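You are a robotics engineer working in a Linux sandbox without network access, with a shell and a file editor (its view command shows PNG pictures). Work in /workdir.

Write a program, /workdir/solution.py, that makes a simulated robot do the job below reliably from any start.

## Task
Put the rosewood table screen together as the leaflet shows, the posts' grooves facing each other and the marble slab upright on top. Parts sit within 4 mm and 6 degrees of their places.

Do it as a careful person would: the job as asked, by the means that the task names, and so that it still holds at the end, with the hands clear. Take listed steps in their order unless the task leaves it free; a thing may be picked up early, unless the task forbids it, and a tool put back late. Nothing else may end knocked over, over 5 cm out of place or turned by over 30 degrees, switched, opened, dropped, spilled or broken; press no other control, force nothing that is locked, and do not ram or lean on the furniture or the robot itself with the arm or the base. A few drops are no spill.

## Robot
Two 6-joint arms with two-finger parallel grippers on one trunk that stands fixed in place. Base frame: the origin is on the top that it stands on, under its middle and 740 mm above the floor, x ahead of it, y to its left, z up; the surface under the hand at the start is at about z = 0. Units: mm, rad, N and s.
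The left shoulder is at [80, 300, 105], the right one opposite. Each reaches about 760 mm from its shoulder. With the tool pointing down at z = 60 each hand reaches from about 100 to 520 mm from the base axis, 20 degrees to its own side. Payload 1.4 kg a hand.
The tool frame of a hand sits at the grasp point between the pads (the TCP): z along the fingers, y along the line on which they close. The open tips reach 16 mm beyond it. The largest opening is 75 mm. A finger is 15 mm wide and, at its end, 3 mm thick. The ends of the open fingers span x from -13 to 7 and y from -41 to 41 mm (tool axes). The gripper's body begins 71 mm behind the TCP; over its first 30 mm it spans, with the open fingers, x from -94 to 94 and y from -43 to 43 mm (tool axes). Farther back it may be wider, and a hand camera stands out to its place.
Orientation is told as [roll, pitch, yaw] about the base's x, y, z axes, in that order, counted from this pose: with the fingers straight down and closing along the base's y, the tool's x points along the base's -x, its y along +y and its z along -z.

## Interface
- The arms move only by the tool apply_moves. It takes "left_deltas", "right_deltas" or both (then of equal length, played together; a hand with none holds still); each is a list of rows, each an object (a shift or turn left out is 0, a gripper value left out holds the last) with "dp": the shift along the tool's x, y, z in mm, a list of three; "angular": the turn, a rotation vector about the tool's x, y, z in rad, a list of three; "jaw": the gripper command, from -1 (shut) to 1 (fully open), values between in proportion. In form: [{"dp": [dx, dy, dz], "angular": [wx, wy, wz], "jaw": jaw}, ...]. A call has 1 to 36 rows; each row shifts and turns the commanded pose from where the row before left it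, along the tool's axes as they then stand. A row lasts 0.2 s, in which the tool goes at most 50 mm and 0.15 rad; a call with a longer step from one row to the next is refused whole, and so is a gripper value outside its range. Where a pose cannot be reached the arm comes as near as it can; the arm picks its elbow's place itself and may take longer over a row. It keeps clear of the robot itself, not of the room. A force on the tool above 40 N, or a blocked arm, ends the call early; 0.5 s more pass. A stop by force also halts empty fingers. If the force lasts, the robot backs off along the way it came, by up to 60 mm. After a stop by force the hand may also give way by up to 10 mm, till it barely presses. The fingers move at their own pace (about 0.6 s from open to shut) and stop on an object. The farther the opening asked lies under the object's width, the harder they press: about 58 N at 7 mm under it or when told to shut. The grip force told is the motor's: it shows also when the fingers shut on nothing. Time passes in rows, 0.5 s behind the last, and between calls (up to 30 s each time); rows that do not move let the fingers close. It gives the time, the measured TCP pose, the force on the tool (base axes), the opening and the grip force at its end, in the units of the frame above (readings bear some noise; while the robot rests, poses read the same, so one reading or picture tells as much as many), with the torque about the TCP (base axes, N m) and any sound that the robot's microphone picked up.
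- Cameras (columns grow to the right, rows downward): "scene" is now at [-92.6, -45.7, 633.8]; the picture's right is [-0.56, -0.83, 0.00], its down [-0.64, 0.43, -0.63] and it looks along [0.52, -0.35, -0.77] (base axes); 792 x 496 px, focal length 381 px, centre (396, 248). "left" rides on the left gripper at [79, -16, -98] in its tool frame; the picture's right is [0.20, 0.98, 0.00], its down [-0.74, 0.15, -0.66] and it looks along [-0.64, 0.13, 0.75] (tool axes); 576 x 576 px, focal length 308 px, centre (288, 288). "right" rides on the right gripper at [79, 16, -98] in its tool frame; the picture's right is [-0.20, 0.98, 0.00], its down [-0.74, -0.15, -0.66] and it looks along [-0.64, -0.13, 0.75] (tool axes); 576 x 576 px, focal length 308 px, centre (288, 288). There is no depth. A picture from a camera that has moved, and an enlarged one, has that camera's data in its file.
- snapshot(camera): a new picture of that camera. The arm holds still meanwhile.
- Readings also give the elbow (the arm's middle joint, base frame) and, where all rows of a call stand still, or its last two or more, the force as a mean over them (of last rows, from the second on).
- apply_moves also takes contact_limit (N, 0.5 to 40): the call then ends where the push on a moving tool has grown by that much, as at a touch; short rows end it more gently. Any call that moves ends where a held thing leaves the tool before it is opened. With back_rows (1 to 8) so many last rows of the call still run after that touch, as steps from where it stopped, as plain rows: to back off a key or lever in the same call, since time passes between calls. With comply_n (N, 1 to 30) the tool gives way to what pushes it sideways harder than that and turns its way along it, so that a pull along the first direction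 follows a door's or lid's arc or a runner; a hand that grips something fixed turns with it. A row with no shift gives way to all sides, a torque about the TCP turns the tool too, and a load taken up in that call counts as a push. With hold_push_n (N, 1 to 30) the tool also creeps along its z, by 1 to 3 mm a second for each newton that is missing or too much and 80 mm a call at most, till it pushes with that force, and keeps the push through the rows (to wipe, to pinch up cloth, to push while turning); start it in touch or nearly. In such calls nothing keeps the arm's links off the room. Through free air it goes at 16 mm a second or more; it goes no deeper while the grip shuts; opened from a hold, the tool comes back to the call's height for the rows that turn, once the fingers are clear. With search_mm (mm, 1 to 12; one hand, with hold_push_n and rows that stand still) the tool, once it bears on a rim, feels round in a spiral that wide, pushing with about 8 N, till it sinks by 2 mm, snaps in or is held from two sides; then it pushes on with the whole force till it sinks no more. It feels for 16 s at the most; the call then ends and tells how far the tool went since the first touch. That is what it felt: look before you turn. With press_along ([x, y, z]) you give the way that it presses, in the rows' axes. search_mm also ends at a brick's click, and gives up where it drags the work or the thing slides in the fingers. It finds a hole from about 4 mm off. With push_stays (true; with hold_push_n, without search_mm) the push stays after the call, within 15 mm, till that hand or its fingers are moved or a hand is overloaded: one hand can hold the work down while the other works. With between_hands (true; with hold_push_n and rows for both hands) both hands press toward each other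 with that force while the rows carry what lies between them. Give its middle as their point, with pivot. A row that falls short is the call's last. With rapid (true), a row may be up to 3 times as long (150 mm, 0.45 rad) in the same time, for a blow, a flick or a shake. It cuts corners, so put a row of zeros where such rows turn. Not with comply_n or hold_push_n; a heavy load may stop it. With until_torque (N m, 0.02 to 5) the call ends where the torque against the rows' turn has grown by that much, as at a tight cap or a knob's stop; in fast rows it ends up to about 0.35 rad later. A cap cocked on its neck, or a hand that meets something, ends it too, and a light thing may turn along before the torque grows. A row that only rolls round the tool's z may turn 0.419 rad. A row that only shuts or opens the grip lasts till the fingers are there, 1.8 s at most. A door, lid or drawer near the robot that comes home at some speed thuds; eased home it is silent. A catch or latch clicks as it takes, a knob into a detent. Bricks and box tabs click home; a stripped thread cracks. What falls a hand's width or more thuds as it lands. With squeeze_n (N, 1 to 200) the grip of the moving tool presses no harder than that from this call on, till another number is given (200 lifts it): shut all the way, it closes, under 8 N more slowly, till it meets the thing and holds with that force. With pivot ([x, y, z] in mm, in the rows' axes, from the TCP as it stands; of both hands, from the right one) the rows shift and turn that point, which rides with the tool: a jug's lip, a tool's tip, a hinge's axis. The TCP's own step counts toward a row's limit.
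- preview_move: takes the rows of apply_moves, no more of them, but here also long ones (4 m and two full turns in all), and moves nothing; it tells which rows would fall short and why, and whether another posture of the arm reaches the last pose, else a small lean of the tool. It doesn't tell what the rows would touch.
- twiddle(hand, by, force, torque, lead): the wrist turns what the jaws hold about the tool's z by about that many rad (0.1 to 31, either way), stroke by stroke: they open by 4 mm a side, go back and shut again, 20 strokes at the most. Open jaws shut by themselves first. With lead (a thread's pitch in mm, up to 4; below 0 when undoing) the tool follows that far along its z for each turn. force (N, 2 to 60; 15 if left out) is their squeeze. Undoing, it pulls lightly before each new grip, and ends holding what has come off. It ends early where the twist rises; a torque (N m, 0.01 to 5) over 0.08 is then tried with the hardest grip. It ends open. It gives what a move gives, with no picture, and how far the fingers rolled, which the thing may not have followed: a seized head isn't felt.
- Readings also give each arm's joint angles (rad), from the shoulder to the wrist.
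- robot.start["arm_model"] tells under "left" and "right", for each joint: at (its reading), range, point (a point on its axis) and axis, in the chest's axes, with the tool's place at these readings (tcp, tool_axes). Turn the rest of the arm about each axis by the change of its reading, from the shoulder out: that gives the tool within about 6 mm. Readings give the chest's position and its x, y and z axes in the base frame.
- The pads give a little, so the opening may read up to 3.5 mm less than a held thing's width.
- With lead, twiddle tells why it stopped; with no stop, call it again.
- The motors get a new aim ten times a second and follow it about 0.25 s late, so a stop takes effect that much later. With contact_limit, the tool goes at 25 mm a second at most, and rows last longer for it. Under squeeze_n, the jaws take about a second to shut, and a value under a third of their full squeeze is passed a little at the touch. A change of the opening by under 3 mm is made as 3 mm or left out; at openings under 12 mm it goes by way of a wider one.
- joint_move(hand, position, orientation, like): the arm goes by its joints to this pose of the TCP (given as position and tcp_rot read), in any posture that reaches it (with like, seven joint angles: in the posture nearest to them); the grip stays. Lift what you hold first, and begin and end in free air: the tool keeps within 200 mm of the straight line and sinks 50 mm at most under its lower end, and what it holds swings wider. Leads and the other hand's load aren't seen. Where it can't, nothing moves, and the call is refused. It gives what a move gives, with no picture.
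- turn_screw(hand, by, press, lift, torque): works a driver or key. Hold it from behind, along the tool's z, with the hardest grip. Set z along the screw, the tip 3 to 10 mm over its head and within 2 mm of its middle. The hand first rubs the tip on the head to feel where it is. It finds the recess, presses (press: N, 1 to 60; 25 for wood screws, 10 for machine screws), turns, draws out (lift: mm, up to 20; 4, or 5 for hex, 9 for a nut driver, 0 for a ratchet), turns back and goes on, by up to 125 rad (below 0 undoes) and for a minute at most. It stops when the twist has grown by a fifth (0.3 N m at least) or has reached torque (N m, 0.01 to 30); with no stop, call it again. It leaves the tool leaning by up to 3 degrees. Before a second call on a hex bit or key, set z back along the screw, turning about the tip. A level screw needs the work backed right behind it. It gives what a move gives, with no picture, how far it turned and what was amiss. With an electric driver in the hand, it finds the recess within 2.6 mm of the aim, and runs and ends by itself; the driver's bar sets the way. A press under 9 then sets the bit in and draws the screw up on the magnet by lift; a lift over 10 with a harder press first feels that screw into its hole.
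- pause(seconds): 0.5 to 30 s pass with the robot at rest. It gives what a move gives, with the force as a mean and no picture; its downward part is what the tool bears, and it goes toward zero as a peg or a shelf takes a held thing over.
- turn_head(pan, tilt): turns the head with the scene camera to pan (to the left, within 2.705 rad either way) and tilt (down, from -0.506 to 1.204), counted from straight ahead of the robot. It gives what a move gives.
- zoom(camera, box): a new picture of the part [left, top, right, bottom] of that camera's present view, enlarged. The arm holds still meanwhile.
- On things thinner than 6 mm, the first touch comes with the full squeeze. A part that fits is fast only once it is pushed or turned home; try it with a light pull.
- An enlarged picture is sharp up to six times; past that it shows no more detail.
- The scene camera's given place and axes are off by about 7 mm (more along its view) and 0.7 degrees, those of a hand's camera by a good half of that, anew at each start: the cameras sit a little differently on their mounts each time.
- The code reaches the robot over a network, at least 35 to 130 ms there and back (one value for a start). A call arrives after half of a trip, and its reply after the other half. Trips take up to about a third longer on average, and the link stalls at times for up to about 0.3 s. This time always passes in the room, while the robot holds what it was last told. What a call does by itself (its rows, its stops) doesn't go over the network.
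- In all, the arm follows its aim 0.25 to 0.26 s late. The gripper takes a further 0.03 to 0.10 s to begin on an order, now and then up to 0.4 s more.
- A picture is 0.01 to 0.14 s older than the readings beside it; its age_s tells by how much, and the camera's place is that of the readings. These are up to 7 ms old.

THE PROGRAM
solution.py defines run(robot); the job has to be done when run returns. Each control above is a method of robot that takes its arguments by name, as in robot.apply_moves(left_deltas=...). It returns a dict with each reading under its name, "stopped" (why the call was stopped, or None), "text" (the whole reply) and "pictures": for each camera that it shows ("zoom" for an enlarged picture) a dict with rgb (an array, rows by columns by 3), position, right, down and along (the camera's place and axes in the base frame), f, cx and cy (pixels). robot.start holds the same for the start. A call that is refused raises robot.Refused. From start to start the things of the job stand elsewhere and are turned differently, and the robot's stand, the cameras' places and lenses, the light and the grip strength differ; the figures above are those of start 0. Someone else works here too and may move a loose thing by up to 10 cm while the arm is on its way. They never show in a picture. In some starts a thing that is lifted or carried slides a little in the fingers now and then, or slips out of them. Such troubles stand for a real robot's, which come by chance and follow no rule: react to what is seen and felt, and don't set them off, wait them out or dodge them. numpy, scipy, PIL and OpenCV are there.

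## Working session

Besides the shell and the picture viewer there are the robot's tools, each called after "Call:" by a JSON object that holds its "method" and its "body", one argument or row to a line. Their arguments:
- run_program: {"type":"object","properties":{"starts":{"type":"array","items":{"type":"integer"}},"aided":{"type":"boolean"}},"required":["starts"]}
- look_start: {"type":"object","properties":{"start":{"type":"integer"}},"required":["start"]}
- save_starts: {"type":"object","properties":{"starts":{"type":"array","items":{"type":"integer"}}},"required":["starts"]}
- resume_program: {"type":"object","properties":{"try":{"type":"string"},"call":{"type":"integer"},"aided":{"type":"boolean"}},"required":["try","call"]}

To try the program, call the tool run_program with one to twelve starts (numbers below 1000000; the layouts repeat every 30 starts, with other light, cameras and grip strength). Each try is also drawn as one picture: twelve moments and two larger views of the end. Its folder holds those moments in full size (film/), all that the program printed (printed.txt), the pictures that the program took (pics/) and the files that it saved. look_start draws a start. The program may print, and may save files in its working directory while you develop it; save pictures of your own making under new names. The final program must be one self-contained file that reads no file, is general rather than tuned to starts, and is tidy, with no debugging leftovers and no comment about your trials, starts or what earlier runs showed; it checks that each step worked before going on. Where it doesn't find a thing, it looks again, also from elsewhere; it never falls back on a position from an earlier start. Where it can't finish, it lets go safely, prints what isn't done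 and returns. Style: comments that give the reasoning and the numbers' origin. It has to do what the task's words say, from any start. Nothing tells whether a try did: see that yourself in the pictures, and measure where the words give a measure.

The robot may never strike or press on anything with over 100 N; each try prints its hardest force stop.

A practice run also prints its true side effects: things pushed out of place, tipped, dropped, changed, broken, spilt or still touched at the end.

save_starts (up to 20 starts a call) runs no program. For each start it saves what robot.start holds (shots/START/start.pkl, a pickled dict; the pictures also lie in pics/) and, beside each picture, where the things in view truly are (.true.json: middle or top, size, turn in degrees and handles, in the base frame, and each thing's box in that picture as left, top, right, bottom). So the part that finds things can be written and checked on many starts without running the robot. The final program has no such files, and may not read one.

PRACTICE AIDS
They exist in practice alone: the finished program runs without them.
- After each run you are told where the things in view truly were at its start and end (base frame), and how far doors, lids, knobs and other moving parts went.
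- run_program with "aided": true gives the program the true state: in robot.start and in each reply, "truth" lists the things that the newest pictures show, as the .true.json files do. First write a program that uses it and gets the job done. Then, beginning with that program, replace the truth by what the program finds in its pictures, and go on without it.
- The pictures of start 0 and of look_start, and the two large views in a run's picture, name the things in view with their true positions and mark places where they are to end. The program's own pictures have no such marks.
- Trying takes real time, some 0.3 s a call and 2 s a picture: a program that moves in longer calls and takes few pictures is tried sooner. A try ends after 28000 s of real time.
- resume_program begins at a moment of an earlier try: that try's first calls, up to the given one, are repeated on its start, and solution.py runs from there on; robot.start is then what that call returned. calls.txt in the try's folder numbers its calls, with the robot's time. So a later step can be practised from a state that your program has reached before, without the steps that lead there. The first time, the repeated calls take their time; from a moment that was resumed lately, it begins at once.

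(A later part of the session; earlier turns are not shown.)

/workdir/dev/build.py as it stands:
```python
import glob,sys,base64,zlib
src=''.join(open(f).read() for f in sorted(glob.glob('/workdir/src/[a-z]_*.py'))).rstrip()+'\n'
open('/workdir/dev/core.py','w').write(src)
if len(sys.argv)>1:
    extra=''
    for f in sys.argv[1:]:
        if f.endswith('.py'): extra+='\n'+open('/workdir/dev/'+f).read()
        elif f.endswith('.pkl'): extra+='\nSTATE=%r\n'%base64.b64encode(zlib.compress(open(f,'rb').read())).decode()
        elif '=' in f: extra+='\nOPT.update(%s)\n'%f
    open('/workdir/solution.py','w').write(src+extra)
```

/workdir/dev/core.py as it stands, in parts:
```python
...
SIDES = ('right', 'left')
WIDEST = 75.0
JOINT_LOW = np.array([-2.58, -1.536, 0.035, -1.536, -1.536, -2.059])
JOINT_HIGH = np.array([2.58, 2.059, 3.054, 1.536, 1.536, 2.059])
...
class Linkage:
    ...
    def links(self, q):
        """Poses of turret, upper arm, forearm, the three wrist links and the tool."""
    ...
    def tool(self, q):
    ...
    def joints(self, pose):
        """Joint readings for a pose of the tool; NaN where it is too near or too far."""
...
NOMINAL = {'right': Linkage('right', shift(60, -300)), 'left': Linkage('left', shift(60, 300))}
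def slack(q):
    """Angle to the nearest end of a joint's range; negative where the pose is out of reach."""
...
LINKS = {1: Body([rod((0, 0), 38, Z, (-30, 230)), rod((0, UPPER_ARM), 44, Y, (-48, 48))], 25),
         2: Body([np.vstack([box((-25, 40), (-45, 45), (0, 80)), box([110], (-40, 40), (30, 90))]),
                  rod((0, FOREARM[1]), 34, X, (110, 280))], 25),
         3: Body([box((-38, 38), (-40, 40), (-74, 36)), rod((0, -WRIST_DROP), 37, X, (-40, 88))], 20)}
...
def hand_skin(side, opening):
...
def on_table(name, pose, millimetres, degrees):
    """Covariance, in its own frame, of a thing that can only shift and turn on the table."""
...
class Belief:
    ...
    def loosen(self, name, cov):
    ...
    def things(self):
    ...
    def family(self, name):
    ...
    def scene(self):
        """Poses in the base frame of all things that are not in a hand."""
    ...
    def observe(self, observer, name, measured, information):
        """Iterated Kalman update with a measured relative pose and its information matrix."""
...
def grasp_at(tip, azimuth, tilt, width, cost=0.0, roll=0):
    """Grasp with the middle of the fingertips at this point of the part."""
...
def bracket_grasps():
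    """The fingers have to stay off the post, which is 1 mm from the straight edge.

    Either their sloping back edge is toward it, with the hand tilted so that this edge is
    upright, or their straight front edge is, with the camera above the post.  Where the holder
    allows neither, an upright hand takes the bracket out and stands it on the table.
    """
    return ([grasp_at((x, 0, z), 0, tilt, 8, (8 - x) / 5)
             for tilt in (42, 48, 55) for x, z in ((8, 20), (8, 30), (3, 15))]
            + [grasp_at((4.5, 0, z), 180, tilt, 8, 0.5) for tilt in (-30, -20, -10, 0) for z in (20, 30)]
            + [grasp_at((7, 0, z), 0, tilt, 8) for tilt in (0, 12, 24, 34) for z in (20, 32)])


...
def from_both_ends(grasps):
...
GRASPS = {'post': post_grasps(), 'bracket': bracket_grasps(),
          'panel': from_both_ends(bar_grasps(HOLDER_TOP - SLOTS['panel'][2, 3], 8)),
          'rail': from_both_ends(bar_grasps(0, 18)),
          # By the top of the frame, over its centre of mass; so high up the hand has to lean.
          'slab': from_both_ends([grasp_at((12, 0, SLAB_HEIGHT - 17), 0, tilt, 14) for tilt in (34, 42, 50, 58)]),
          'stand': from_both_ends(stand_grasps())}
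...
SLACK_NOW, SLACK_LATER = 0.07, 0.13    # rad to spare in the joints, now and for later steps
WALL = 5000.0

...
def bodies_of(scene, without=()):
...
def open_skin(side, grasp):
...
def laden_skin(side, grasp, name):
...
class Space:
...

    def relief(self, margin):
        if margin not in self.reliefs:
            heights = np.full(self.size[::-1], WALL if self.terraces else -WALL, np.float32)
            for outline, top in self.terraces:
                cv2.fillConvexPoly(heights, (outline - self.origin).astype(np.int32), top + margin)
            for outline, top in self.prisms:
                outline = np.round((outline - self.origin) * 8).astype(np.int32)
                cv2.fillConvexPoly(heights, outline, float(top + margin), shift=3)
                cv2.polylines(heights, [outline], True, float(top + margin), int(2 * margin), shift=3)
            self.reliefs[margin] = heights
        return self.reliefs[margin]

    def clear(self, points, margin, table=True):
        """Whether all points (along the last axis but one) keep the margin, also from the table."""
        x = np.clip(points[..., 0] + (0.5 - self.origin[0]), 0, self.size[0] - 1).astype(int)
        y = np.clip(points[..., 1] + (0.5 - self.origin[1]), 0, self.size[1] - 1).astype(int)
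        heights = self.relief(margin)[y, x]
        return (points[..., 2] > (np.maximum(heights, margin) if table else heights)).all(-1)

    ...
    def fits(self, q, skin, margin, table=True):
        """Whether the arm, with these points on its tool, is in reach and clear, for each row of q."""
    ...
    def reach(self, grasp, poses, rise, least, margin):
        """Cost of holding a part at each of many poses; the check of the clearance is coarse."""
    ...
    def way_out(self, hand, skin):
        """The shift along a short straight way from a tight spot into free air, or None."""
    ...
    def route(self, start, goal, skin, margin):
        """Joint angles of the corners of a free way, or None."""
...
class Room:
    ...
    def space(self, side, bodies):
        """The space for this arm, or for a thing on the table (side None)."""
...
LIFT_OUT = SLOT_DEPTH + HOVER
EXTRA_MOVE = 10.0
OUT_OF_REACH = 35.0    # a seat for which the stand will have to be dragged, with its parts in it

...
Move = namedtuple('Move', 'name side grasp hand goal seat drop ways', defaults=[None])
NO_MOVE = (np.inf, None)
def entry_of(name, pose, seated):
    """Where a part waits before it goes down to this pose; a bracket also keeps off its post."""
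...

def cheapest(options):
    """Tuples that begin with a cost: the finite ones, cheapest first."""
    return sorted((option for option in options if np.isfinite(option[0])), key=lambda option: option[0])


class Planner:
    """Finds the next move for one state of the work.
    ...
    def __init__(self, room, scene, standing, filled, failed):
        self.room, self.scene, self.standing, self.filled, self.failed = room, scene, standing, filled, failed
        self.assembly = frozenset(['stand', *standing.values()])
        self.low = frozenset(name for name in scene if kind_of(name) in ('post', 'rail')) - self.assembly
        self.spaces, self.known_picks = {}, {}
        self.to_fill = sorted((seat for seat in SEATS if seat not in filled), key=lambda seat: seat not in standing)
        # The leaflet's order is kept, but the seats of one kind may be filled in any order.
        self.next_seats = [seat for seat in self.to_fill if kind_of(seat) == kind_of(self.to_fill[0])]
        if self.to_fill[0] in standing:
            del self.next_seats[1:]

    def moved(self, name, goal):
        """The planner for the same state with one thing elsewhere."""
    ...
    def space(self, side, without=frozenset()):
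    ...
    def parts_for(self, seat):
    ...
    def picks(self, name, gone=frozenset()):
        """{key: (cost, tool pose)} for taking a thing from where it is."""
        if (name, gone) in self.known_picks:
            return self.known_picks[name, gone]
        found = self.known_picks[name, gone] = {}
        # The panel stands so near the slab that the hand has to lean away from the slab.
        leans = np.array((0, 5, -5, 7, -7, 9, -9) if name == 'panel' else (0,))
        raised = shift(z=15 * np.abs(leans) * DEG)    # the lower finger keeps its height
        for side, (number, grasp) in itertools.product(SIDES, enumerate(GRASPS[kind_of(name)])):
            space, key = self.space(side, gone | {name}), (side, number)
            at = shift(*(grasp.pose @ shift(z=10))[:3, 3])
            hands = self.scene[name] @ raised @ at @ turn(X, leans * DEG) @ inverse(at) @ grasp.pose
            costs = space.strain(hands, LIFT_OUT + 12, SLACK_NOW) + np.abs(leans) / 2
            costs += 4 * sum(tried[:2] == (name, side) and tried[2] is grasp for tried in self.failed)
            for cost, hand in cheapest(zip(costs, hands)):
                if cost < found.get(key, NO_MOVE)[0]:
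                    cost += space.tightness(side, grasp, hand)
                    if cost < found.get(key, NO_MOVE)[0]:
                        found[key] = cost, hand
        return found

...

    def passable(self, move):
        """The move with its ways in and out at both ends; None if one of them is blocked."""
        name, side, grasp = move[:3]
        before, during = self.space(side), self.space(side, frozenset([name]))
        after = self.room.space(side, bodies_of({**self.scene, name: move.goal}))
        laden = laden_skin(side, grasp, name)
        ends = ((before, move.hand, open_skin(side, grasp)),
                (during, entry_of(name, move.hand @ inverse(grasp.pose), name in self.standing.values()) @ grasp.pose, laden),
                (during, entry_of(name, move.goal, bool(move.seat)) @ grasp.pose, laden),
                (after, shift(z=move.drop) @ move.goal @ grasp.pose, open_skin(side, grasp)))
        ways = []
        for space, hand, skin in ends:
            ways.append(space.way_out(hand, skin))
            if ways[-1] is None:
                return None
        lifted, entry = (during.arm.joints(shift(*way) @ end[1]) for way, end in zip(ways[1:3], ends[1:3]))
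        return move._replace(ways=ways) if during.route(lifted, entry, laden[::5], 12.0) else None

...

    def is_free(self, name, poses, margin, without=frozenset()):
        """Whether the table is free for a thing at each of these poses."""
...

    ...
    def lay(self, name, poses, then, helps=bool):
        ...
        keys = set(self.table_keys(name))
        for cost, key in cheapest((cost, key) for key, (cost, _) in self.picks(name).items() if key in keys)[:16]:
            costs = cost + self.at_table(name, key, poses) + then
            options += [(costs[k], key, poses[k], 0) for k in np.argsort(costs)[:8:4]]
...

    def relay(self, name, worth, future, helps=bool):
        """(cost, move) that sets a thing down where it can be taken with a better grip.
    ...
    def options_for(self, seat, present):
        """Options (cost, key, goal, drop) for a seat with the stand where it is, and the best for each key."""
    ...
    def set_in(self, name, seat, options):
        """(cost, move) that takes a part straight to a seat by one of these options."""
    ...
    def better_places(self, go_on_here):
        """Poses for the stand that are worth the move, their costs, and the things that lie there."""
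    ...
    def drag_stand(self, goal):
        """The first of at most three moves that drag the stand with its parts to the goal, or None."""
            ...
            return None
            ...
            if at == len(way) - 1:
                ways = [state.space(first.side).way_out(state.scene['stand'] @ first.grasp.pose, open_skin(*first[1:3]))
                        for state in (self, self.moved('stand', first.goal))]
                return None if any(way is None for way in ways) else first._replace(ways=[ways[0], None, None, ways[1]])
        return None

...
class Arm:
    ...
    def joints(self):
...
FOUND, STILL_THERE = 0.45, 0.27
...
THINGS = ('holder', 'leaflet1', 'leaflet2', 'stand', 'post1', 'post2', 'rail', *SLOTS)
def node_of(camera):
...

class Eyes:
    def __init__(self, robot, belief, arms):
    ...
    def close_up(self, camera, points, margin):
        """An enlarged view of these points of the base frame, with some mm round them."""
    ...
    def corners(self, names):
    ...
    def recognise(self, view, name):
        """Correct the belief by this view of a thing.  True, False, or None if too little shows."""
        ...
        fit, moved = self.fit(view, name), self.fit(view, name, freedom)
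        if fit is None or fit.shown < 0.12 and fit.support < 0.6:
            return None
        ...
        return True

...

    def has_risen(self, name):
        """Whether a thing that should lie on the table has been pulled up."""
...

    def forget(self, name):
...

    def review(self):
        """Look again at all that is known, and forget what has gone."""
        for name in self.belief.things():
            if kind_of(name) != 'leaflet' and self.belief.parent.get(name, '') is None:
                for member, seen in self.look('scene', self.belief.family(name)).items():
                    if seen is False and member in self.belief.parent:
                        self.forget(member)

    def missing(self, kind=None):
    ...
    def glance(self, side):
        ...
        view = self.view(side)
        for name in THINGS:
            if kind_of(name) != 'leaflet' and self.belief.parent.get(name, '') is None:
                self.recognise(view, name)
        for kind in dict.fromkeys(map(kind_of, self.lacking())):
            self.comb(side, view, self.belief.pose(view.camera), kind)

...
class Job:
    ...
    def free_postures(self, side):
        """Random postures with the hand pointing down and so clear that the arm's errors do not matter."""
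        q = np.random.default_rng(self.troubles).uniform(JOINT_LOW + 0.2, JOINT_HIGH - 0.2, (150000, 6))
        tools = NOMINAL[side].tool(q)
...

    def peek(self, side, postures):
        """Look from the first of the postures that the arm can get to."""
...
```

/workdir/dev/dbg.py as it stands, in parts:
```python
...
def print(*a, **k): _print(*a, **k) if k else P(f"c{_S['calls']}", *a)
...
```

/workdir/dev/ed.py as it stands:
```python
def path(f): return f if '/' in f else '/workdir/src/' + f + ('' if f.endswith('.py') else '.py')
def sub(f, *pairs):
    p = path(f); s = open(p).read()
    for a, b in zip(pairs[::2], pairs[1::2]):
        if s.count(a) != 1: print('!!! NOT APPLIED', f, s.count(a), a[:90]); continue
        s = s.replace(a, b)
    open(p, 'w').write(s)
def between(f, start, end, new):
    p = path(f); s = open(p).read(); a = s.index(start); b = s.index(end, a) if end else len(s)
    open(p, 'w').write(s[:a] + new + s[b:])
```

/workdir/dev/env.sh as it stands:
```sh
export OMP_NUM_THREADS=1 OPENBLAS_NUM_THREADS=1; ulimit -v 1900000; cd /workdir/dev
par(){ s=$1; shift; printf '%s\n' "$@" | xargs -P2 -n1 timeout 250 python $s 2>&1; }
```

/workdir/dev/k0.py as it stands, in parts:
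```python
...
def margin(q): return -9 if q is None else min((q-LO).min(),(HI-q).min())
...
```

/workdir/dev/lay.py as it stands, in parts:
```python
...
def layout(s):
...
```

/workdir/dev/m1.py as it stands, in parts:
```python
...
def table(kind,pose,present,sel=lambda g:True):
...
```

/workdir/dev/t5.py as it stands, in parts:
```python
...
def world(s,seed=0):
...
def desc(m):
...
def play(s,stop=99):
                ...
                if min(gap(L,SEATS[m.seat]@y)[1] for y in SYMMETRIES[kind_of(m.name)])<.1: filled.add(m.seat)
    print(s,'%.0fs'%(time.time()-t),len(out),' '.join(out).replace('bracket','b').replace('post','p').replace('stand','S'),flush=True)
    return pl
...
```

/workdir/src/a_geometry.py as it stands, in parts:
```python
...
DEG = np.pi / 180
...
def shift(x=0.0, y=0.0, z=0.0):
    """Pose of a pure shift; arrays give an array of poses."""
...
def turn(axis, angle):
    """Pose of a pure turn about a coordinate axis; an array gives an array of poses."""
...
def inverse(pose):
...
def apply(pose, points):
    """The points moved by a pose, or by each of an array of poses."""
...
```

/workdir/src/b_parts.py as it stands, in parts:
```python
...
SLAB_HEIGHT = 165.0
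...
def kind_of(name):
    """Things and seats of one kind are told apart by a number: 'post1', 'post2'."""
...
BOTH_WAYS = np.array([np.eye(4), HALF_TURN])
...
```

```bash
cd /workdir/dev; . ./env.sh; python - <<'EOF'
from ed import *
sub('i_eyes','''        for name in self.belief.things():
            if kind_of(name) != 'leaflet' and self.belief.parent.get(name, '') is None:
                for member, seen in self.look('scene', self.belief.family(name)).items():
                    if seen is False and member in self.belief.parent:
                        self.forget(member)
''','''        for name in self.on_table():
            view = self.view_of('scene', [name])
            if self.recognise(view, name) is False:
                self.forget(name)
                continue
            # Parts that stand in it are partly hidden: good enough to count them, not to measure them.
            for member in self.belief.family(name)[1:]:
                if verdict(self.fit(view, member)) is False and self.recognise(view, member) is False:
                    self.forget(member)
''','''        for name in THINGS:
            if kind_of(name) != 'leaflet' and self.belief.parent.get(name, '') is None:
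                self.recognise(view, name)
''','''        for name in self.on_table():
            self.recognise(view, name)
''','''    def review(self):''','''    def on_table(self):
        return [name for name in self.belief.things() if self.belief.parent[name] is None and kind_of(name) != 'leaflet']

    def review(self):''')
between('i_eyes','        if fit is None or fit.shown < 0.12 and','    def has_risen','''        if fit and moved and moved.shown > 0.12 and moved.support > max(fit.support + 0.06, FOUND):
            self.belief.loosen(name, freedom)
            fit = moved
        if verdict(fit):
            self.belief.observe(view.camera, name, fit.pose, fit.information)
        return verdict(fit)

    def view_of(self, camera, names):
        doubt = max(np.sqrt(self.belief.doubt(node_of(camera), name).diagonal()[:3].max()) for name in names)
        points = self.corners([member for name in names for member in self.belief.family(name)])
        return self.close_up(camera, points, 14 + 2.5 * doubt)

    def look(self, camera, names):
        """Look at the things in one picture; tells for each whether it was there."""
        view = self.view_of(camera, names)
        return {name: self.recognise(view, name) for name in names}

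''')
sub('i_eyes','''class Eyes:''','''def verdict(fit):
    """Whether a thing is there by this fit: True, False, or None if too little of it shows."""
    if fit is None or fit.shown < 0.12 and fit.support < 0.6:
        return None
    return True if fit.support > STILL_THERE else False if fit.shown > 0.3 else None


class Eyes:''')
EOF
python build.py; cat lay.py | head -30; par t5.py 2 7 15 17 18 26 3 11 6
```

```text
import json,glob,numpy as np
def layout(s):
    out=[]
    for c in ('scene','right','left'):
        for t in json.load(open(f'/workdir/shots/{s}/pics/000_{c}.true.json'))['things']:
            if not any(o['name']==t['name'] and o['centre']==t['centre'] for o in out): out.append(t)
    return out
if __name__=='__main__':
    for s in range(30):
        L=layout(s);f=lambda n:' '.join('(%d,%d,%d)'%(t['centre'][0],t['centre'][1],t['yaw']) for t in L if t['name']==n)
        print(s,'S',f('screen stand'),'P',f('grooved post'),'R',f('cross rail'),'H',f('carved panel'),'L',f('leaflet'),'C',f('column plinth'))
    print(sorted({t['name'] for s in range(30) for t in layout(s)}))
def poses(s):
    from core import shift,turn,X,Y,Z,DEG,SLOTS
    out={};n=0
    for t in layout(s):
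        x,y,z=t['centre'];a=t['yaw']*DEG;k=t['name']
        if k=='screen stand': out['stand']=shift(x,y)@turn(Z,a)
        if k=='grooved post': n+=1;out[f'post{n}']=shift(x,y,9)@turn(Z,a)@turn(Y,-90*DEG)@shift(z=-53.5)
        if k=='cross rail': out['rail']=shift(x,y)@turn(Z,a)
        if k=='carved panel':
            out['holder']=H=shift(x,y)@turn(Z,a+90*DEG)
            for nm,T in SLOTS.items(): out[nm]=H@T
        if k=='leaflet' and y<200: out['leaflet1']=shift(x,y)@turn(Z,a)@shift(0,-96.5)
    return out
2 33s 9 S:r>(300,-180,180)t0 p2:rt55 p1:r>(205,-319,74)t18 p1:rt55 p1:rt48 b3:rt10 b4:l>(130,-100,-90)t24 b4:rt0 STUCK8
7 55s 12 S:r>(360,-240,-15)t0 p2:rt55 p1:r>(195,-393,-85)t18 p1:rt55 p1:rt48 b1:rt55 b3:rt10 S:r>(355,-235,-4)t44 S:l>(360,-240,27)t52 b2:r>(100,-40,135)t42 b2:rt30 STUCK11
17 29s 11 rail:r>(430,-520,15)t15 S:r>(340,-400,-60)t0 p1:rt63 p1:rt48 p2:r>(276,-413,61)t20 p2:rt63 p2:rt48 b1:rt55 b2:r>(190,-190,0)t24 b2:rt55 STUCK10
18 26s 10 S:r>(300,-360,-45)t0 p2:rt63 p1:r>(374,-509,50)t0 p1:rt55 p1:rt48 b1:r>(220,-220,-15)t24 b1:rt55 b4:l>(340,-70,-120)t10 b4:rt0 STUCK9
15 83s 9 rail:r>(340,-70,45)t0 S:r>(320,-160,0)t0 p1:r>(188,-257,92)t18 p1:rt55 p2:rt70 p2:rt48 b4:r>(190,-70,-15)t12 b4:rt0 STUCK8
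26 27s 11 S:r>(240,-80,-105)t0 p2:rt55 p1:r>(183,-257,97)t20 p1:rt55 p1:rt48 b1:rt20 b2:l>(130,50,-30)t24 b2:rt0 b4:l>(160,-40,-45)t12 b4:rt10 STUCK10
3 25s 13 S:r>(260,0,-90)t0 p1:rt63 p2:rt63 p2:rt48 b1:lt55 b2:lt48 b3:l>(160,50,-45)t42 b3:rt0 b4:l>(220,230,-90)t42 b4:lt0 panel:lt30d16 rail:rt30 STUCK12
11 24s 13 S:r>(240,0,90)t0 p1:rt63 p2:rt63 p2:rt48 b1:lt55 b2:lt55 b3:l>(130,50,-45)t42 b3:rt0 b4:l>(190,170,30)t24 b4:lt0 panel:lt30d16 rail:rt30 STUCK12
6 23s 14 S:r>(320,-360,-45)t0 p2:rt72 p2:rt48 p1:r>(166,-420,48)t18 p1:rt63 p1:rt48 b1:rt55 b2:rt55 b3:r>(250,-70,-30)t42 b3:rt0 b4:r>(250,-10,135)t42 b4:rt0 panel:rt22d8 STUCK13
```

```bash
cd /workdir/dev; . ./env.sh; cat > t12.py <<'EOF'
from t5 import *
for s in map(int,sys.argv[1:]):
    P,room=world(s);H=P['holder'];out=f"{s} H({H[0,3]:.0f},{H[1,3]:.0f},{np.degrees(np.arctan2(H[1,0],H[0,0])):.0f})"
    for b in ('bracket1','bracket2','bracket3','bracket4'):
        res=[]
        for alone in (0,1):
            Q={k:v for k,v in P.items() if k!='stand' and kind_of(k) not in('post','rail') and (not alone or kind_of(k)!='bracket' or k==b)}
            pl=Planner(room,Q,{},set(),[]);pk=pl.picks(b)
            ok=[k for k,(c,h) in pk.items() if pl.space(k[0]).way_out(h,open_skin(k[0],GRASPS['bracket'][k[1]])) is not None]
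            res.append(f"{len(pk)}/{len(ok)}")
        out+=f" | {b[-1]}({P[b][0,3]:.0f},{P[b][1,3]:.0f}) "+' '.join(res)
    print(out,flush=True)
EOF
par t12.py 2 7 15 17 18 26 3 11 6 1 10 27
```

```text
2 H(182,43,-6) | 1(128,-12) 0/0 0/0 | 2(132,28) 6/0 6/0 | 3(136,68) 33/7 33/7 | 4(141,108) 33/11 33/11
7 H(209,12,17) | 1(181,-59) 33/23 33/23 | 2(169,-21) 31/13 31/13 | 3(157,17) 10/2 10/2 | 4(146,55) 6/0 6/0
15 H(164,58,15) | 1(133,-12) 6/0 6/0 | 2(123,26) 0/0 0/0 | 3(112,65) 0/0 0/0 | 4(102,104) 10/4 10/4
17 H(169,-53,24) | 1(150,-127) 17/17 17/17 | 2(133,-91) 18/8 18/8 | 3(117,-54) 23/6 23/6 | 4(101,-18) 4/2 4/2
18 H(186,-68,-11) | 1(127,-118) 30/8 30/8 | 2(135,-78) 17/2 17/2 | 3(143,-39) 2/0 2/0 | 4(150,0) 4/1 4/1
26 H(233,142,-16) | 1(170,98) 29/18 29/18 | 2(181,136) 17/4 17/4 | 3(192,174) 9/2 9/2 | 4(203,213) 4/2 4/2
3 H(323,266,9) | 1(285,199) 15/15 15/15 | 2(279,239) 15/12 15/12 | 3(272,278) 12/9 12/9 | 4(266,318) 9/8 9/8
11 H(314,251,13) | 1(281,182) 18/15 18/15 | 2(272,221) 15/15 15/15 | 3(263,260) 12/9 12/9 | 4(254,299) 8/6 8/6
6 H(365,-90,-8) | 1(309,-143) 27/21 27/21 | 2(315,-103) 28/28 28/28 | 3(320,-64) 32/32 32/32 | 4(326,-24) 34/34 34/34
1 H(218,48,34) | 1(212,-29) 23/23 23/23 | 2(189,5) 24/24 24/24 | 3(167,38) 13/9 13/9 | 4(145,71) 7/3 7/3
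10 H(259,182,-28) | 1(188,152) 9/4 9/4 | 2(207,187) 4/4 4/4 | 3(226,222) 2/2 2/2 | 4(245,258) 2/2 2/2
27 H(345,394,-23) | 1(277,358) 15/15 15/15 | 2(293,394) 13/13 13/13 | 3(309,431) 15/15 15/15 | 4(324,468) 16/16 16/16
```

```bash
cd /workdir/dev; . ./env.sh; python - <<'EOF'
from ed import *
sub('f_grasps','''    allows neither, an upright hand takes the bracket out and stands it on the table.
    """''','''    allows neither, an upright hand takes the bracket out and stands it on the table; in the
    tightest spots the hand fits only sideways, and pinches the tip across its width.
    """''','''for tilt in (0, 12, 24, 34) for z in (20, 32)])''','''for tilt in (0, 12, 24, 34) for z in (20, 32)]
            + [grasp_at((12.2, 0, 47), azimuth, tilt, 11.5, 3.0) for azimuth in (90, 270) for tilt in (0, 15, 30)])''')
sub('g_plan','WALL = 5000.0','WALL = 3000.0',
'''            heights = np.full(self.size[::-1], WALL if self.terraces else -WALL, np.float32)
''','''            heights = np.full(self.size[::-1], 10 * (WALL if self.terraces else -WALL), np.int16)
''','.astype(np.int32), top + margin)','.astype(np.int32), 10 * (top + margin))',
'outline, float(top + margin), shift=3)','outline, 10 * float(top + margin), shift=3)',
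'True, float(top + margin), int(2','True, 10 * float(top + margin), int(2',
'heights = self.relief(margin)[y, x]','heights = self.relief(margin)[y, x] / 10',
'''    def relief(self, margin):
''','''    def relief(self, margin):
        """Heights in tenths of a millimetre, grown by the margin."""
''')
between('j_job','        q = np.random.default_rng(self.troubles)','    def peek(','''        random, space, found = np.random.default_rng(self.troubles), self.space(side), []
        for _ in range(15):
            q = random.uniform(JOINT_LOW + 0.2, JOINT_HIGH - 0.2, (10000, 6))
            tools = NOMINAL[side].tool(q)
            q = q[(tools[:, 2, 2] < -0.4) & (np.abs(tools[:, 2, 3] - 180) < 80)
                  & (np.abs(NOMINAL[side].joints(tools) - q).max(1) < 1e-6)]
            found.append(q[space.fits(q, hand_skin(side, WIDEST)[::9], 45.0)])
        return np.vstack(found)

''')
sub('./t5.py',"    print(s,'%.0fs'%(time.time()-t),len(out)","    import resource;print(s,'%.0fs %dMB'%(time.time()-t,resource.getrusage(0).ru_maxrss/1e3),len(out)")
EOF
python build.py; par t5.py 2 7 15 17 18 26
```

```text
2 28s 428MB 11 S:r>(300,-180,180)t0 p2:rt55 p1:r>(205,-319,74)t18 p1:rt55 p1:rt48 b3:rt10 b1:r>(130,-100,-45)t15 b1:rt10 b4:l>(130,-100,-90)t24 b4:rt0 STUCK10
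7 36s 476MB 16 S:r>(360,-240,-15)t0 p2:rt55 p1:r>(195,-393,-85)t18 p1:rt55 p1:rt48 b1:rt55 b3:rt10 b4:r>(130,-100,-90)t15 b4:rt0 S:r>(360,-228,-1)t44 S:l>(360,-220,30)t44 b2:r>(100,-40,135)t42 b2:rt30 panel:rt22d8 rail:rt22 slab:rt50
15 35s 462MB 13 rail:r>(310,-190,0)t0 S:r>(240,-100,15)t0 p1:rt72 p1:rt48 p2:rt70 p2:rt48 b1:l>(340,20,45)t15 b1:rt55 b2:r>(250,-280,-30)t15 b2:rt55 b3:r>(220,-250,-105)t15 b3:rt0 STUCK12
17 35s 476MB 11 rail:r>(430,-520,15)t15 S:r>(340,-400,-60)t0 p1:rt63 p1:rt48 p2:r>(276,-413,61)t20 p2:rt63 p2:rt48 b1:rt55 b2:r>(190,-190,0)t24 b2:rt55 STUCK10
18 26s 466MB 12 S:r>(300,-360,-45)t0 p2:rt63 p1:r>(374,-509,50)t0 p1:rt55 p1:rt48 b1:r>(220,-220,-15)t24 b1:rt55 b3:r>(280,-190,-120)t30 b3:rt0 b4:r>(190,-220,-15)t30 b4:rt30 STUCK11
26 28s 436MB 11 S:r>(240,-80,-105)t0 p2:rt55 p1:r>(183,-257,97)t20 p1:rt55 p1:rt48 b1:rt20 b2:l>(130,50,-30)t24 b2:rt0 b4:l>(160,-40,-45)t12 b4:rt10 STUCK10
```

```bash
cd /workdir/dev; . ./env.sh; cat > t13.py <<'EOF'
from t5 import *
import io,contextlib
np.set_printoptions(precision=1,suppress=True)
for s in map(int,sys.argv[1:]):
    with contextlib.redirect_stdout(io.StringIO()): pl=play(s)
    pickle.dump((pl.scene,pl.standing,pl.filled),open(f'/tmp/stuck{s}.pkl','wb'))
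    S=pl.scene['stand'];print(s,'stand',S[:2,3],round(np.degrees(np.arctan2(S[1,0],S[0,0]))),'seats',pl.next_seats)
    for seat in pl.next_seats:
        o,w=pl.options_for(seat,[x for x in pl.standing if x!=seat]);print('  ',seat,'options',[(k[0][0]+str(k[1]),round(c)) for c,k,_,_ in o[:8]],len(o))
    for n in pl.parts_for(seat):
        G=GRASPS[kind_of(n)];pk=pl.picks(n)
        print('  ',n,pl.scene[n][:2,3],[(k[0][0]+str(k[1]),round(c),pl.space(k[0]).way_out(h,open_skin(k[0],G[k[1]])) is not None,pl.space(k[0],frozenset([n])).way_out(shift(z=LIFT_OUT)@h,laden_skin(k[0],G[k[1]],n)) is not None) for k,(c,h) in sorted(pk.items(),key=lambda x:x[1][0])][:10],len(pk))
EOF
par t13.py 2 15 17 18 26 3 6 | sed 's/True/T/g;s/False/F/g;s/, /,/g;s/'"'"'//g'
```

```text
2 stand [ 300. -180.] 180 seats [bracket3]
   bracket3 options [(r15,2),(r16,2),(r13,3),(r14,3)] 4
   bracket2 [132.2  28.1] [(r26,0,T,T),(r27,0,T,T),(l29,0,T,T),(l30,0,T,T),(r19,1,F,T),(r20,1,F,T),(r21,1,F,T),(r22,1,F,T),(r23,1,F,F),(r24,1,F,F)] 12
15 stand [ 240. -100.] 15 seats [bracket1]
   bracket1 options [(r15,2),(r16,3),(r13,5),(r14,5)] 4
   bracket4 [102.1 103.5] [(r21,0,T,T),(r22,0,T,T),(r23,0,F,F),(r24,0,F,F),(r26,0,T,T),(r27,0,T,T),(l29,0,F,F),(r0,1,F,F),(r1,1,F,F),(r14,1,F,F)] 14
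18 stand [ 300. -360.] -45 seats [bracket1]
   bracket1 options [(r15,2),(r16,2)] 2
   bracket2 [135.1 -78.5] [(r14,0,F,F),(r26,0,T,T),(r27,0,T,T),(l0,0,F,F),(l1,0,F,F),(l2,0,F,F),(l21,0,F,T),(l22,0,F,T),(l23,0,F,F),(l24,0,F,F)] 22
17 stand [ 340. -400.] -60 seats [bracket1,bracket2]
   bracket1 options [(r15,3),(r16,4)] 2
   bracket2 options [(r15,2),(r16,2)] 2
   bracket3 [117.  -54.3] [(r0,0,F,F),(r1,0,F,F),(r2,0,F,F),(r4,0,F,F),(r9,0,F,F),(r10,0,F,F),(r21,0,T,T),(r22,0,T,T),(r23,0,F,F),(r24,0,F,F)] 29
   bracket4 [100.7 -17.7] [(r26,0,T,T),(r27,0,T,T),(l29,0,T,T),(l30,0,T,T),(r25,1,T,T),(l28,2,T,T),(l21,5,F,F),(l22,5,F,F),(l19,5,T,T),(l20,5,T,T)] 10
3 stand [260.   0.] -90 seats [slab]
   slab options [] 0
   slab [368.8 273.3] [] 0
26 stand [240. -80.] -105 seats [bracket2]
   bracket2 options [(r15,3),(r16,3),(l15,5),(r13,5),(l16,5),(r14,5)] 6
   bracket3 [192.4 174.5] [(l0,0,F,F),(l1,0,F,F),(l2,0,F,F),(l21,0,F,F),(l22,0,F,F),(l23,0,F,F),(l24,0,F,F),(l29,1,T,T),(l30,1,T,T),(r27,1,T,T)] 14
6 stand [ 320. -360.] -45 seats [rail]
   rail options [(r29,1),(r64,1),(r59,2),(r24,2),(r23,2),(r58,2),(r28,3),(r63,3)] 26
   rail [ 539. -577.] [] 0
```

```bash
cd /workdir/dev; . ./env.sh; cat > t14.py <<'EOF'
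from t5 import *
np.set_printoptions(precision=2,suppress=True,linewidth=200)
for s in (3,11):
    P,room=world(s);print(s,P['slab'][:2,3])
    for x,z in ((12,148),(-40,148),(-55,110)):
      for tilt in (34,50,58,70,85):
        for roll in (0,180):
          o=[]
          for end in BOTH_WAYS:
            g=grasp_at((x,0,z),0,tilt,14,roll=roll);h=P['slab']@end@g.pose
            for side in SIDES:
                q=NOMINAL[side].joints(shift(z=np.array([0,35]))@h)
                if slack(q).min()>-0.1: o.append((side[0],round(slack(q).min(),2),q[1].round(2).tolist()))
          if o and s==3: print(x,z,tilt,roll,*o)
P,room=world(6);print(P['rail'][:2],lay_:=[ (t['name'],t['centre'],t['yaw']) for t in layout(6) if t['name']=='cross rail'])
EOF
python t14.py
```

```text
3 [368.83 273.26]
12 148 34 0 ('l', np.float64(-0.04), [0.1, 0.14, 1.39, 1.58, -0.59, -1.5])
12 148 34 180 ('l', np.float64(-0.01), [0.32, 0.16, 1.55, 1.54, -0.58, 1.38])
12 148 50 0 ('l', np.float64(-0.09), [0.25, 0.16, 1.47, 1.62, -0.87, -1.71])
12 148 50 180 ('l', np.float64(-0.03), [0.42, 0.23, 1.64, 1.57, -0.83, 1.18])
12 148 58 180 ('l', np.float64(-0.07), [0.45, 0.29, 1.67, 1.61, -0.95, 1.06])
12 148 70 0 ('r', np.float64(0.59), [0.91, 0.93, 0.63, 0.5, 0.75, 0.35])
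12 148 85 0 ('r', np.float64(0.7), [0.88, 0.78, 1.18, -0.26, 0.84, 0.1])
-40 148 70 0 ('r', np.float64(0.72), [0.84, 0.71, 1.01, 0.37, 0.82, 0.4])
-40 148 85 0 ('r', np.float64(0.62), [0.81, 0.64, 1.42, -0.34, 0.92, 0.11])
-55 110 34 0 ('l', np.float64(-0.04), [0.32, 0.16, 1.51, 1.57, -0.58, -1.77])
-55 110 34 180 ('l', np.float64(-0.0), [0.53, 0.26, 1.58, 1.54, -0.55, 1.13])
-55 110 50 180 ('l', np.float64(-0.09), [0.61, 0.39, 1.6, 1.63, -0.76, 0.92])
-55 110 58 0 ('r', np.float64(0.76), [0.85, 0.82, 0.79, 0.73, 0.71, 0.57])
-55 110 70 0 ('r', np.float64(0.7), [0.81, 0.67, 1.23, 0.21, 0.84, 0.42])
-55 110 85 0 ('r', np.float64(0.59), [0.78, 0.65, 1.55, -0.48, 0.94, 0.12])
11 [359.21 261.44]
[[   0.78   -0.63    0.    539.  ]
 [   0.63    0.78    0.   -577.  ]] [('cross rail', [539.0, -577.0, 8.0], 39.0)]
```

```bash
cd /workdir/dev; . ./env.sh; python - <<'EOF'
from ed import *
sub('f_grasps','''from_both_ends([grasp_at((12, 0, SLAB_HEIGHT - 17), 0, tilt, 14) for tilt in (34, 42, 50, 58)]),''',
'''from_both_ends([grasp_at((x, 0, SLAB_HEIGHT - 17), 0, tilt, 14, (12 - x) / 10)
                                  for x, tilt in ((12, 34), (12, 42), (12, 50), (12, 58), (-6, 70), (-10, 82))]),''')
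sub('g_plan','''        # The panel stands so near the slab that the hand has to lean away from the slab.
        leans = np.array((0, 5, -5, 7, -7, 9, -9) if name == 'panel' else (0,))
        raised = shift(z=15 * np.abs(leans) * DEG)    # the lower finger keeps its height
''','''        leans = np.array(LEANS.get(kind_of(name), [0]) if name not in self.assembly else [0])
''','''            at = shift(*(grasp.pose @ shift(z=10))[:3, 3])
            hands = self.scene[name] @ raised @ at @ turn(X, leans * DEG) @ inverse(at) @ grasp.pose
''','''            hand = self.scene[name] @ grasp.pose
            pads = shift(*(hand @ shift(z=10))[:3, 3]) @ turn(Z, np.arctan2(hand[1, 1], hand[0, 1]) - np.pi / 2)
            raised = shift(z=(grasp.opening / 2 + 4) * np.abs(leans) * DEG)    # the lower finger keeps its height
            hands = raised @ pads @ turn(X, leans * DEG) @ inverse(pads) @ hand
''','''OUT_OF_REACH = 35.0''','''# Degrees by which the hand may lean sideways, as the pads will square the part up: away from the
# slab, which stands right beside the panel, or toward a part at the limit of its reach.
LEANS = {'panel': (0, 5, -5, 7, -7, 9, -9), 'post': (0, 8, -8, 15, -15), 'rail': (0, 8, -8, 15, -15)}
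OUT_OF_REACH = 35.0''',
'self.spaces, self.known_picks = {}, {}','self.spaces, self.known_picks, self.known_ways = {}, {}, {}',
'''        for cost, key in cheapest((cost, key) for key, (cost, _) in self.picks(name).items() if key in keys)[:16]:
''','''        picks = cheapest((cost, key) for key, (cost, _) in self.picks(name).items() if key in keys)
        for cost, key in self.takeable(name, picks, 12):
''')
between('g_plan','    def passable(self','    def is_free(','''    def ways_out(self, name, key):
        """The ways into free air from a pick, for the open hand and the laden one; None if blocked."""
        if (name, key) not in self.known_ways:
            side, grasp, hand = key[0], GRASPS[kind_of(name)][key[1]], self.picks(name)[key][1]
            lifted = entry_of(name, hand @ inverse(grasp.pose), name in self.standing.values()) @ grasp.pose
            self.known_ways[name, key] = free_ways(
                (self.space(side), hand, open_skin(side, grasp)),
                (self.space(side, frozenset([name])), lifted, laden_skin(side, grasp, name)))
        return self.known_ways[name, key]

    def takeable(self, name, options, count):
        """The first few options (cost, key, ...) whose picks have a way out."""
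        return itertools.islice((option for option in options if self.ways_out(name, option[1])), count)

    def first_passable(self, name, options, seat, helps=bool):
        """(cost, move) for the cheapest of the options (cost, key, goal, drop) that has free ways."""
        for cost, key, goal, drop in self.takeable(name, cheapest(options), 10):
            side, grasp, hand = key[0], GRASPS[kind_of(name)][key[1]], self.picks(name)[key][1]
            during, laden = self.space(side, frozenset([name])), laden_skin(side, grasp, name)
            after = self.room.space(side, bodies_of({**self.scene, name: goal}))
            entry = entry_of(name, goal, bool(seat)) @ grasp.pose
            ways_in = free_ways((during, entry, laden),
                                (after, shift(z=drop) @ goal @ grasp.pose, open_skin(side, grasp)))
            if ways_in:
                move = Move(name, side, grasp, hand, goal, seat, drop, self.ways_out(name, key) + ways_in)
                lifted = entry_of(name, hand @ inverse(grasp.pose), name in self.standing.values()) @ grasp.pose
                start, end = (during.arm.joints(shift(*way) @ at) for way, at in zip(move.ways[1:3], (lifted, entry)))
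                if during.route(start, end, laden[::5], 12.0) and helps(move):
                    return cost, move
        return NO_MOVE

''')
sub('g_plan','''def cheapest(options):''','''def free_ways(*ends):
    """The ways into free air from these (space, pose of the hand, skin); None if one is blocked."""
    ways = []
    for space, hand, skin in ends:
        ways.append(space.way_out(hand, skin))
        if ways[-1] is None:
            return None
    return ways


def cheapest(options):''',
'''                ways = [state.space(first.side).way_out(state.scene['stand'] @ first.grasp.pose, open_skin(*first[1:3]))
                        for state in (self, self.moved('stand', first.goal))]
                return None if any(way is None for way in ways) else first._replace(ways=[ways[0], None, None, ways[1]])
''','''                ways = free_ways(*((state.space(first.side), state.scene['stand'] @ first.grasp.pose, open_skin(*first[1:3]))
                                   for state in (self, self.moved('stand', first.goal))))
                return ways and first._replace(ways=[ways[0], None, None, ways[1]])
''')
EOF
python build.py; par t5.py 2 15 17 18 26 3 11 6
```

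```text
15 33s 463MB 16 rail:r>(340,-70,45)t0 S:r>(320,-160,0)t0 p1:rt55 p2:rt70 p2:rt48 b1:r>(130,-100,30)t15 b1:rt55 b2:r>(130,-100,30)t15 b2:rt55 b3:r>(190,-70,-15)t30 b3:rt0 b4:r>(100,-100,-45)t15 b4:rt0 panel:rt22d8 rail:rt22d4 slab:rt58
2 40s 440MB 15 S:r>(300,-180,180)t0 p2:rt55 p1:rt63 p1:rt48 b3:rt10 b1:r>(130,-100,-45)t15 b1:rt10 b2:r>(130,-70,0)t15 b2:rt0 S:r>(271,-122,-158)t44 b4:l>(100,-100,-135)t24 b4:rt0 panel:rt22d8 rail:rt22 slab:rt50
17 36s 487MB 10 rail:r>(430,-520,15)t15 S:r>(340,-400,-60)t0 p1:rt63 p1:rt48 p2:rt63 p2:rt48 b1:rt55 b2:r>(190,-190,0)t24 b2:rt55 STUCK9
18 31s 488MB 12 S:r>(300,-360,-45)t0 p2:rt63 p1:r>(374,-509,50)t0 p1:rt55 p1:rt48 b1:r>(220,-220,-15)t24 b1:rt55 b2:l>(310,-10,-75)t12 b2:rt0 b3:r>(190,-220,-15)t30 b3:rt30 STUCK11
26 25s 450MB 14 S:r>(240,-80,-105)t0 p2:rt55 p1:rt63 p1:rt48 b1:rt20 b2:l>(130,50,-30)t24 b2:rt0 b3:r>(190,-40,-45)t30 b3:rt10 b4:l>(130,50,-30)t12 b4:rt0 panel:rt22d8 rail:rt30 slab:rt58
3 27s 452MB 13 S:r>(260,0,-90)t0 p1:rt63 p2:rt63 p2:rt48 b1:lt55 b2:lt48 b3:l>(160,50,-45)t42 b3:rt0 b4:l>(220,230,-90)t42 b4:lt0 panel:lt30d16 rail:rt30 slab:rt82
11 24s 411MB 13 S:r>(240,0,90)t0 p1:rt63 p2:rt63 p2:rt48 b1:lt55 b2:lt55 b3:l>(130,50,-45)t42 b3:rt0 b4:l>(190,170,30)t24 b4:lt0 panel:lt30d16 rail:rt30 slab:rt82
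6 22s 513MB 13 S:r>(320,-360,-45)t0 p1:rt63 p2:rt63 p2:rt48 b1:rt55 b2:rt55 b3:r>(250,-70,-30)t42 b3:rt0 b4:r>(250,-10,135)t42 b4:rt0 panel:rt22d8 rail:rt30 slab:rt58
```

```bash
cd /workdir/dev; . ./env.sh; par t13.py 17 18 | sed 's/True/T/g;s/False/F/g;s/, /,/g;s/'"'"'//g'; cat > t15.py <<'EOF'
from t5 import *
np.set_printoptions(precision=0,suppress=True)
s=int(sys.argv[1]);P,room=world(s);pl=Planner(room,*pickle.load(open(f'/tmp/stuck{s}.pkl','rb')),[])
print({k:v[:2,3] for k,v in pl.scene.items() if kind_of(k) in('post','rail','bracket','slab')})
seat=pl.next_seats[0];o,w=pl.options_for(seat,list(pl.standing))
for n in pl.parts_for(seat):
    def helps(m):
        f=pl.moved(n,m.goal);r=f.set_in(n,seat,o)[1];print(n,desc(m),'helps',bool(r),[(k,bool(f.ways_out(n,k))) for k in w if k in f.picks(n)]);return r
    print(n,'take',[k for k in pl.picks(n) if pl.ways_out(n,k)],pl.relay(n,w,pl,helps)[0])
EOF
python t15.py 17 | cut -c1-250 | head -20; python t15.py 18 | cut -c1-250 | head
```

```text
18 stand [ 300. -360.] -45 seats [bracket1]
   bracket1 options [(r15,2),(r16,2)] 2
   bracket4 [150.3   0.1] [(r14,0,F,T),(r26,0,T,T),(r27,0,T,T),(l29,0,T,T),(l30,0,T,T),(r25,2,T,T),(l14,2,T,T),(l28,2,T,T),(r19,3,F,T),(r20,3,F,T)] 10
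17 stand [ 340. -400.] -60 seats [bracket1,bracket2]
   bracket1 options [(r15,3),(r16,4)] 2
   bracket2 options [(r15,2),(r16,2)] 2
   bracket3 [117.  -54.3] [(r0,0,F,F),(r1,0,F,F),(r2,0,F,F),(r4,0,F,F),(r9,0,F,F),(r10,0,F,F),(r21,0,T,T),(r22,0,T,T),(r23,0,F,F),(r24,0,F,F)] 29
   bracket4 [100.7 -17.7] [(r26,0,T,T),(r27,0,T,T),(l29,0,T,T),(l30,0,T,T),(r25,1,T,T),(l28,2,T,T),(l21,5,F,F),(l22,5,F,F),(l19,5,T,T),(l20,5,T,T)] 10
{'post1': array([ 379., -468.]), 'post2': array([ 301., -332.]), 'bracket1': array([ 354., -482.]), 'bracket2': array([ 276., -347.]), 'bracket3': array([117., -54.]), 'bracket4': array([101., -18.]), 'slab': array([211., -34.]), 'rail': array([ 430.
bracket3 bracket3:r>(190,-190,120)t24 helps False [(('right', 16), True), (('right', 15), True)]
bracket3 bracket3:r>(280,20,135)t24 helps False [(('right', 16), True), (('right', 15), True)]
bracket3 bracket3:r>(310,-40,120)t24 helps False [(('right', 16), True), (('right', 15), True)]
bracket3 bracket3:r>(250,-220,105)t24 helps False [(('right', 16), True), (('right', 15), True)]
bracket3 bracket3:r>(130,80,0)t15 helps False [(('right', 16), True), (('right', 15), True)]
bracket3 bracket3:r>(190,-190,120)t12 helps False [(('right', 16), True), (('right', 15), True)]
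bracket3 bracket3:r>(310,-40,120)t12 helps False [(('right', 16), True), (('right', 15), True)]
bracket3 bracket3:r>(310,-70,-60)t30 helps False [(('right', 16), True), (('right', 15), True)]
bracket3 bracket3:r>(280,-160,-120)t15 helps False [(('right', 16), True), (('right', 15), True)]
bracket3 take [('right', 19), ('right', 20), ('right', 21), ('right', 22), ('right', 25), ('right', 26), ('right', 27), ('left', 19), ('left', 20), ('left', 28), ('left', 29), ('left', 30)] inf
bracket4 bracket4:r>(130,80,0)t15 helps False [(('right', 16), True), (('right', 15), True)]
bracket4 bracket4:r>(310,-70,-60)t30 helps False [(('right', 16), True), (('right', 15), True)]
bracket4 bracket4:r>(250,-190,-135)t15 helps False [(('right', 16), True), (('right', 15), True)]
bracket4 bracket4:r>(220,-220,-105)t30 helps False [(('right', 16), True), (('right', 15), True)]
bracket4 bracket4:r>(280,-160,-120)t0 helps False [(('right', 16), True), (('right', 15), True)]
bracket4 bracket4:r>(310,-100,-150)t0 helps False [(('right', 16), True), (('right', 15), True)]
bracket4 bracket4:l>(130,80,-60)t15 helps False [(('right', 16), True), (('right', 15), True)]
bracket4 bracket4:l>(310,20,-30)t30 helps False [(('right', 16), True), (('right', 15), True)]
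bracket4 take [('right', 25), ('right', 26), ('right', 27), ('left', 19), ('left', 20), ('left', 28), ('left', 29), ('left', 30)] inf
{'post1': array([ 245., -305.]), 'post2': array([ 355., -415.]), 'bracket1': array([ 335., -436.]), 'bracket2': array([ 265., -284.]), 'bracket3': array([ 224., -325.]), 'bracket4': array([150.,   0.]), 'slab': array([232., -77.]), 'rail': array([ 21
bracket4 bracket4:r>(310,-160,-90)t15 helps False [(('right', 16), True), (('right', 15), True)]
bracket4 bracket4:r>(310,-160,-90)t30 helps False [(('right', 16), True), (('right', 15), True)]
bracket4 bracket4:r>(370,-100,-60)t30 helps False [(('right', 16), True), (('right', 15), True)]
bracket4 bracket4:r>(340,-160,-60)t15 helps False [(('right', 16), True), (('right', 15), True)]
bracket4 bracket4:r>(310,-190,-165)t0 helps False [(('right', 16), True), (('right', 15), True)]
bracket4 bracket4:l>(340,-70,-120)t10 helps False [(('right', 16), True), (('right', 15), True)]
bracket4 bracket4:l>(310,-10,150)t0 helps False [(('right', 16), True)]
bracket4 take [('right', 25), ('right', 26), ('right', 27), ('left', 14), ('left', 28), ('left', 29), ('left', 30)] inf
```

```bash
cd /workdir/dev; . ./env.sh; cat > t16.py <<'EOF'
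from t5 import *
np.set_printoptions(precision=2,suppress=True)
for s in (17,18):
  P,room=world(s);pl=Planner(room,*pickle.load(open(f'/tmp/stuck{s}.pkl','rb')),[])
  print(s,'leaflet',P['leaflet1'][:2,3],np.degrees(np.arctan2(P['leaflet1'][1,0],P['leaflet1'][0,0])).round())
  for seat in pl.next_seats:
    o,w=pl.options_for(seat,list(pl.standing));n=pl.parts_for(seat)[0]
    for c,key,goal,drop in o:
        g=GRASPS['bracket'][key[1]];sp=pl.space(key[0],frozenset([n]));e=entry_of(n,goal,True)@g.pose;lad=laden_skin(key[0],g,n)
        af=room.space(key[0],bodies_of({**pl.scene,n:goal}))
        print(seat,key,goal[:2,3],'q',sp.arm.joints(e),'in',sp.way_out(e,lad),'out',af.way_out(goal@g.pose,open_skin(key[0],g)))
        h=shift(z=4)@goal@g.pose;q=sp.arm.joints(h[None]);L=sp.arm.links(q)
        print('  hand',af.clear(apply(h,open_skin(key[0],g)),2),[af.clear(apply(L[k],LINKS[k].skin),18) for k in (2,3)],'laden',sp.clear(apply(shift(z=4)@e,lad),2))
  bp=pl.better_places(False);print(len(bp[0]),[(b[:2,3].round().tolist(),round(np.degrees(np.arctan2(b[1,0],b[0,0]))),bool(pl.drag_stand(b))) for b in bp[0][:6]])
EOF
python t16.py
```

```text
17 leaflet [ 407.87 -130.59] -95.0
bracket1 ('right', 15) [ 404.11 -453.05] q [-0.34  0.51  1.32  1.29  0.    0.86] in [27.65 -7.41 14.31] out None
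  hand True [array([ True]), array([ True])] laden True
bracket1 ('right', 16) [ 404.11 -453.05] q [-0.34  0.51  1.28  1.33  0.    0.86] in [27.65 -7.41 14.31] out None
  hand True [array([ True]), array([ True])] laden True
bracket2 ('right', 15) [ 326.11 -317.95] q [0.01 0.12 1.84 1.17 0.   0.52] in [ 5.74 21.43 33.28] out None
  hand True [array([ True]), array([ True])] laden True
bracket2 ('right', 16) [ 326.11 -317.95] q [0.01 0.11 1.8  1.2  0.   0.52] in [ 7.41 27.65 14.31] out None
  hand True [array([ True]), array([ True])] laden True
1414 [([260.0, -460.0], -30, False), ([280.0, -440.0], -45, False), ([280.0, -460.0], -45, False), ([260.0, -460.0], -45, False), ([260.0, -440.0], -30, False), ([280.0, -440.0], -30, False)]
18 leaflet [ 449.72 -373.21] -73.0
bracket1 ('right', 15) [ 375.66 -394.65] q [-0.19  0.3   1.61  1.21  0.    0.98] in [12.55 12.55 26.63] out None
  hand True [array([ True]), array([ True])] laden True
bracket1 ('right', 16) [ 375.66 -394.65] q [-0.19  0.3   1.57  1.25  0.    0.98] in [12.55 12.55 26.63] out None
  hand True [array([ True]), array([ True])] laden True
1803 [([300.0, -360.0], 0, False), ([280.0, -360.0], -15, False), ([320.0, -380.0], 0, False), ([280.0, -380.0], -30, False), ([280.0, -380.0], -45, False), ([280.0, -400.0], -45, True)]
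```

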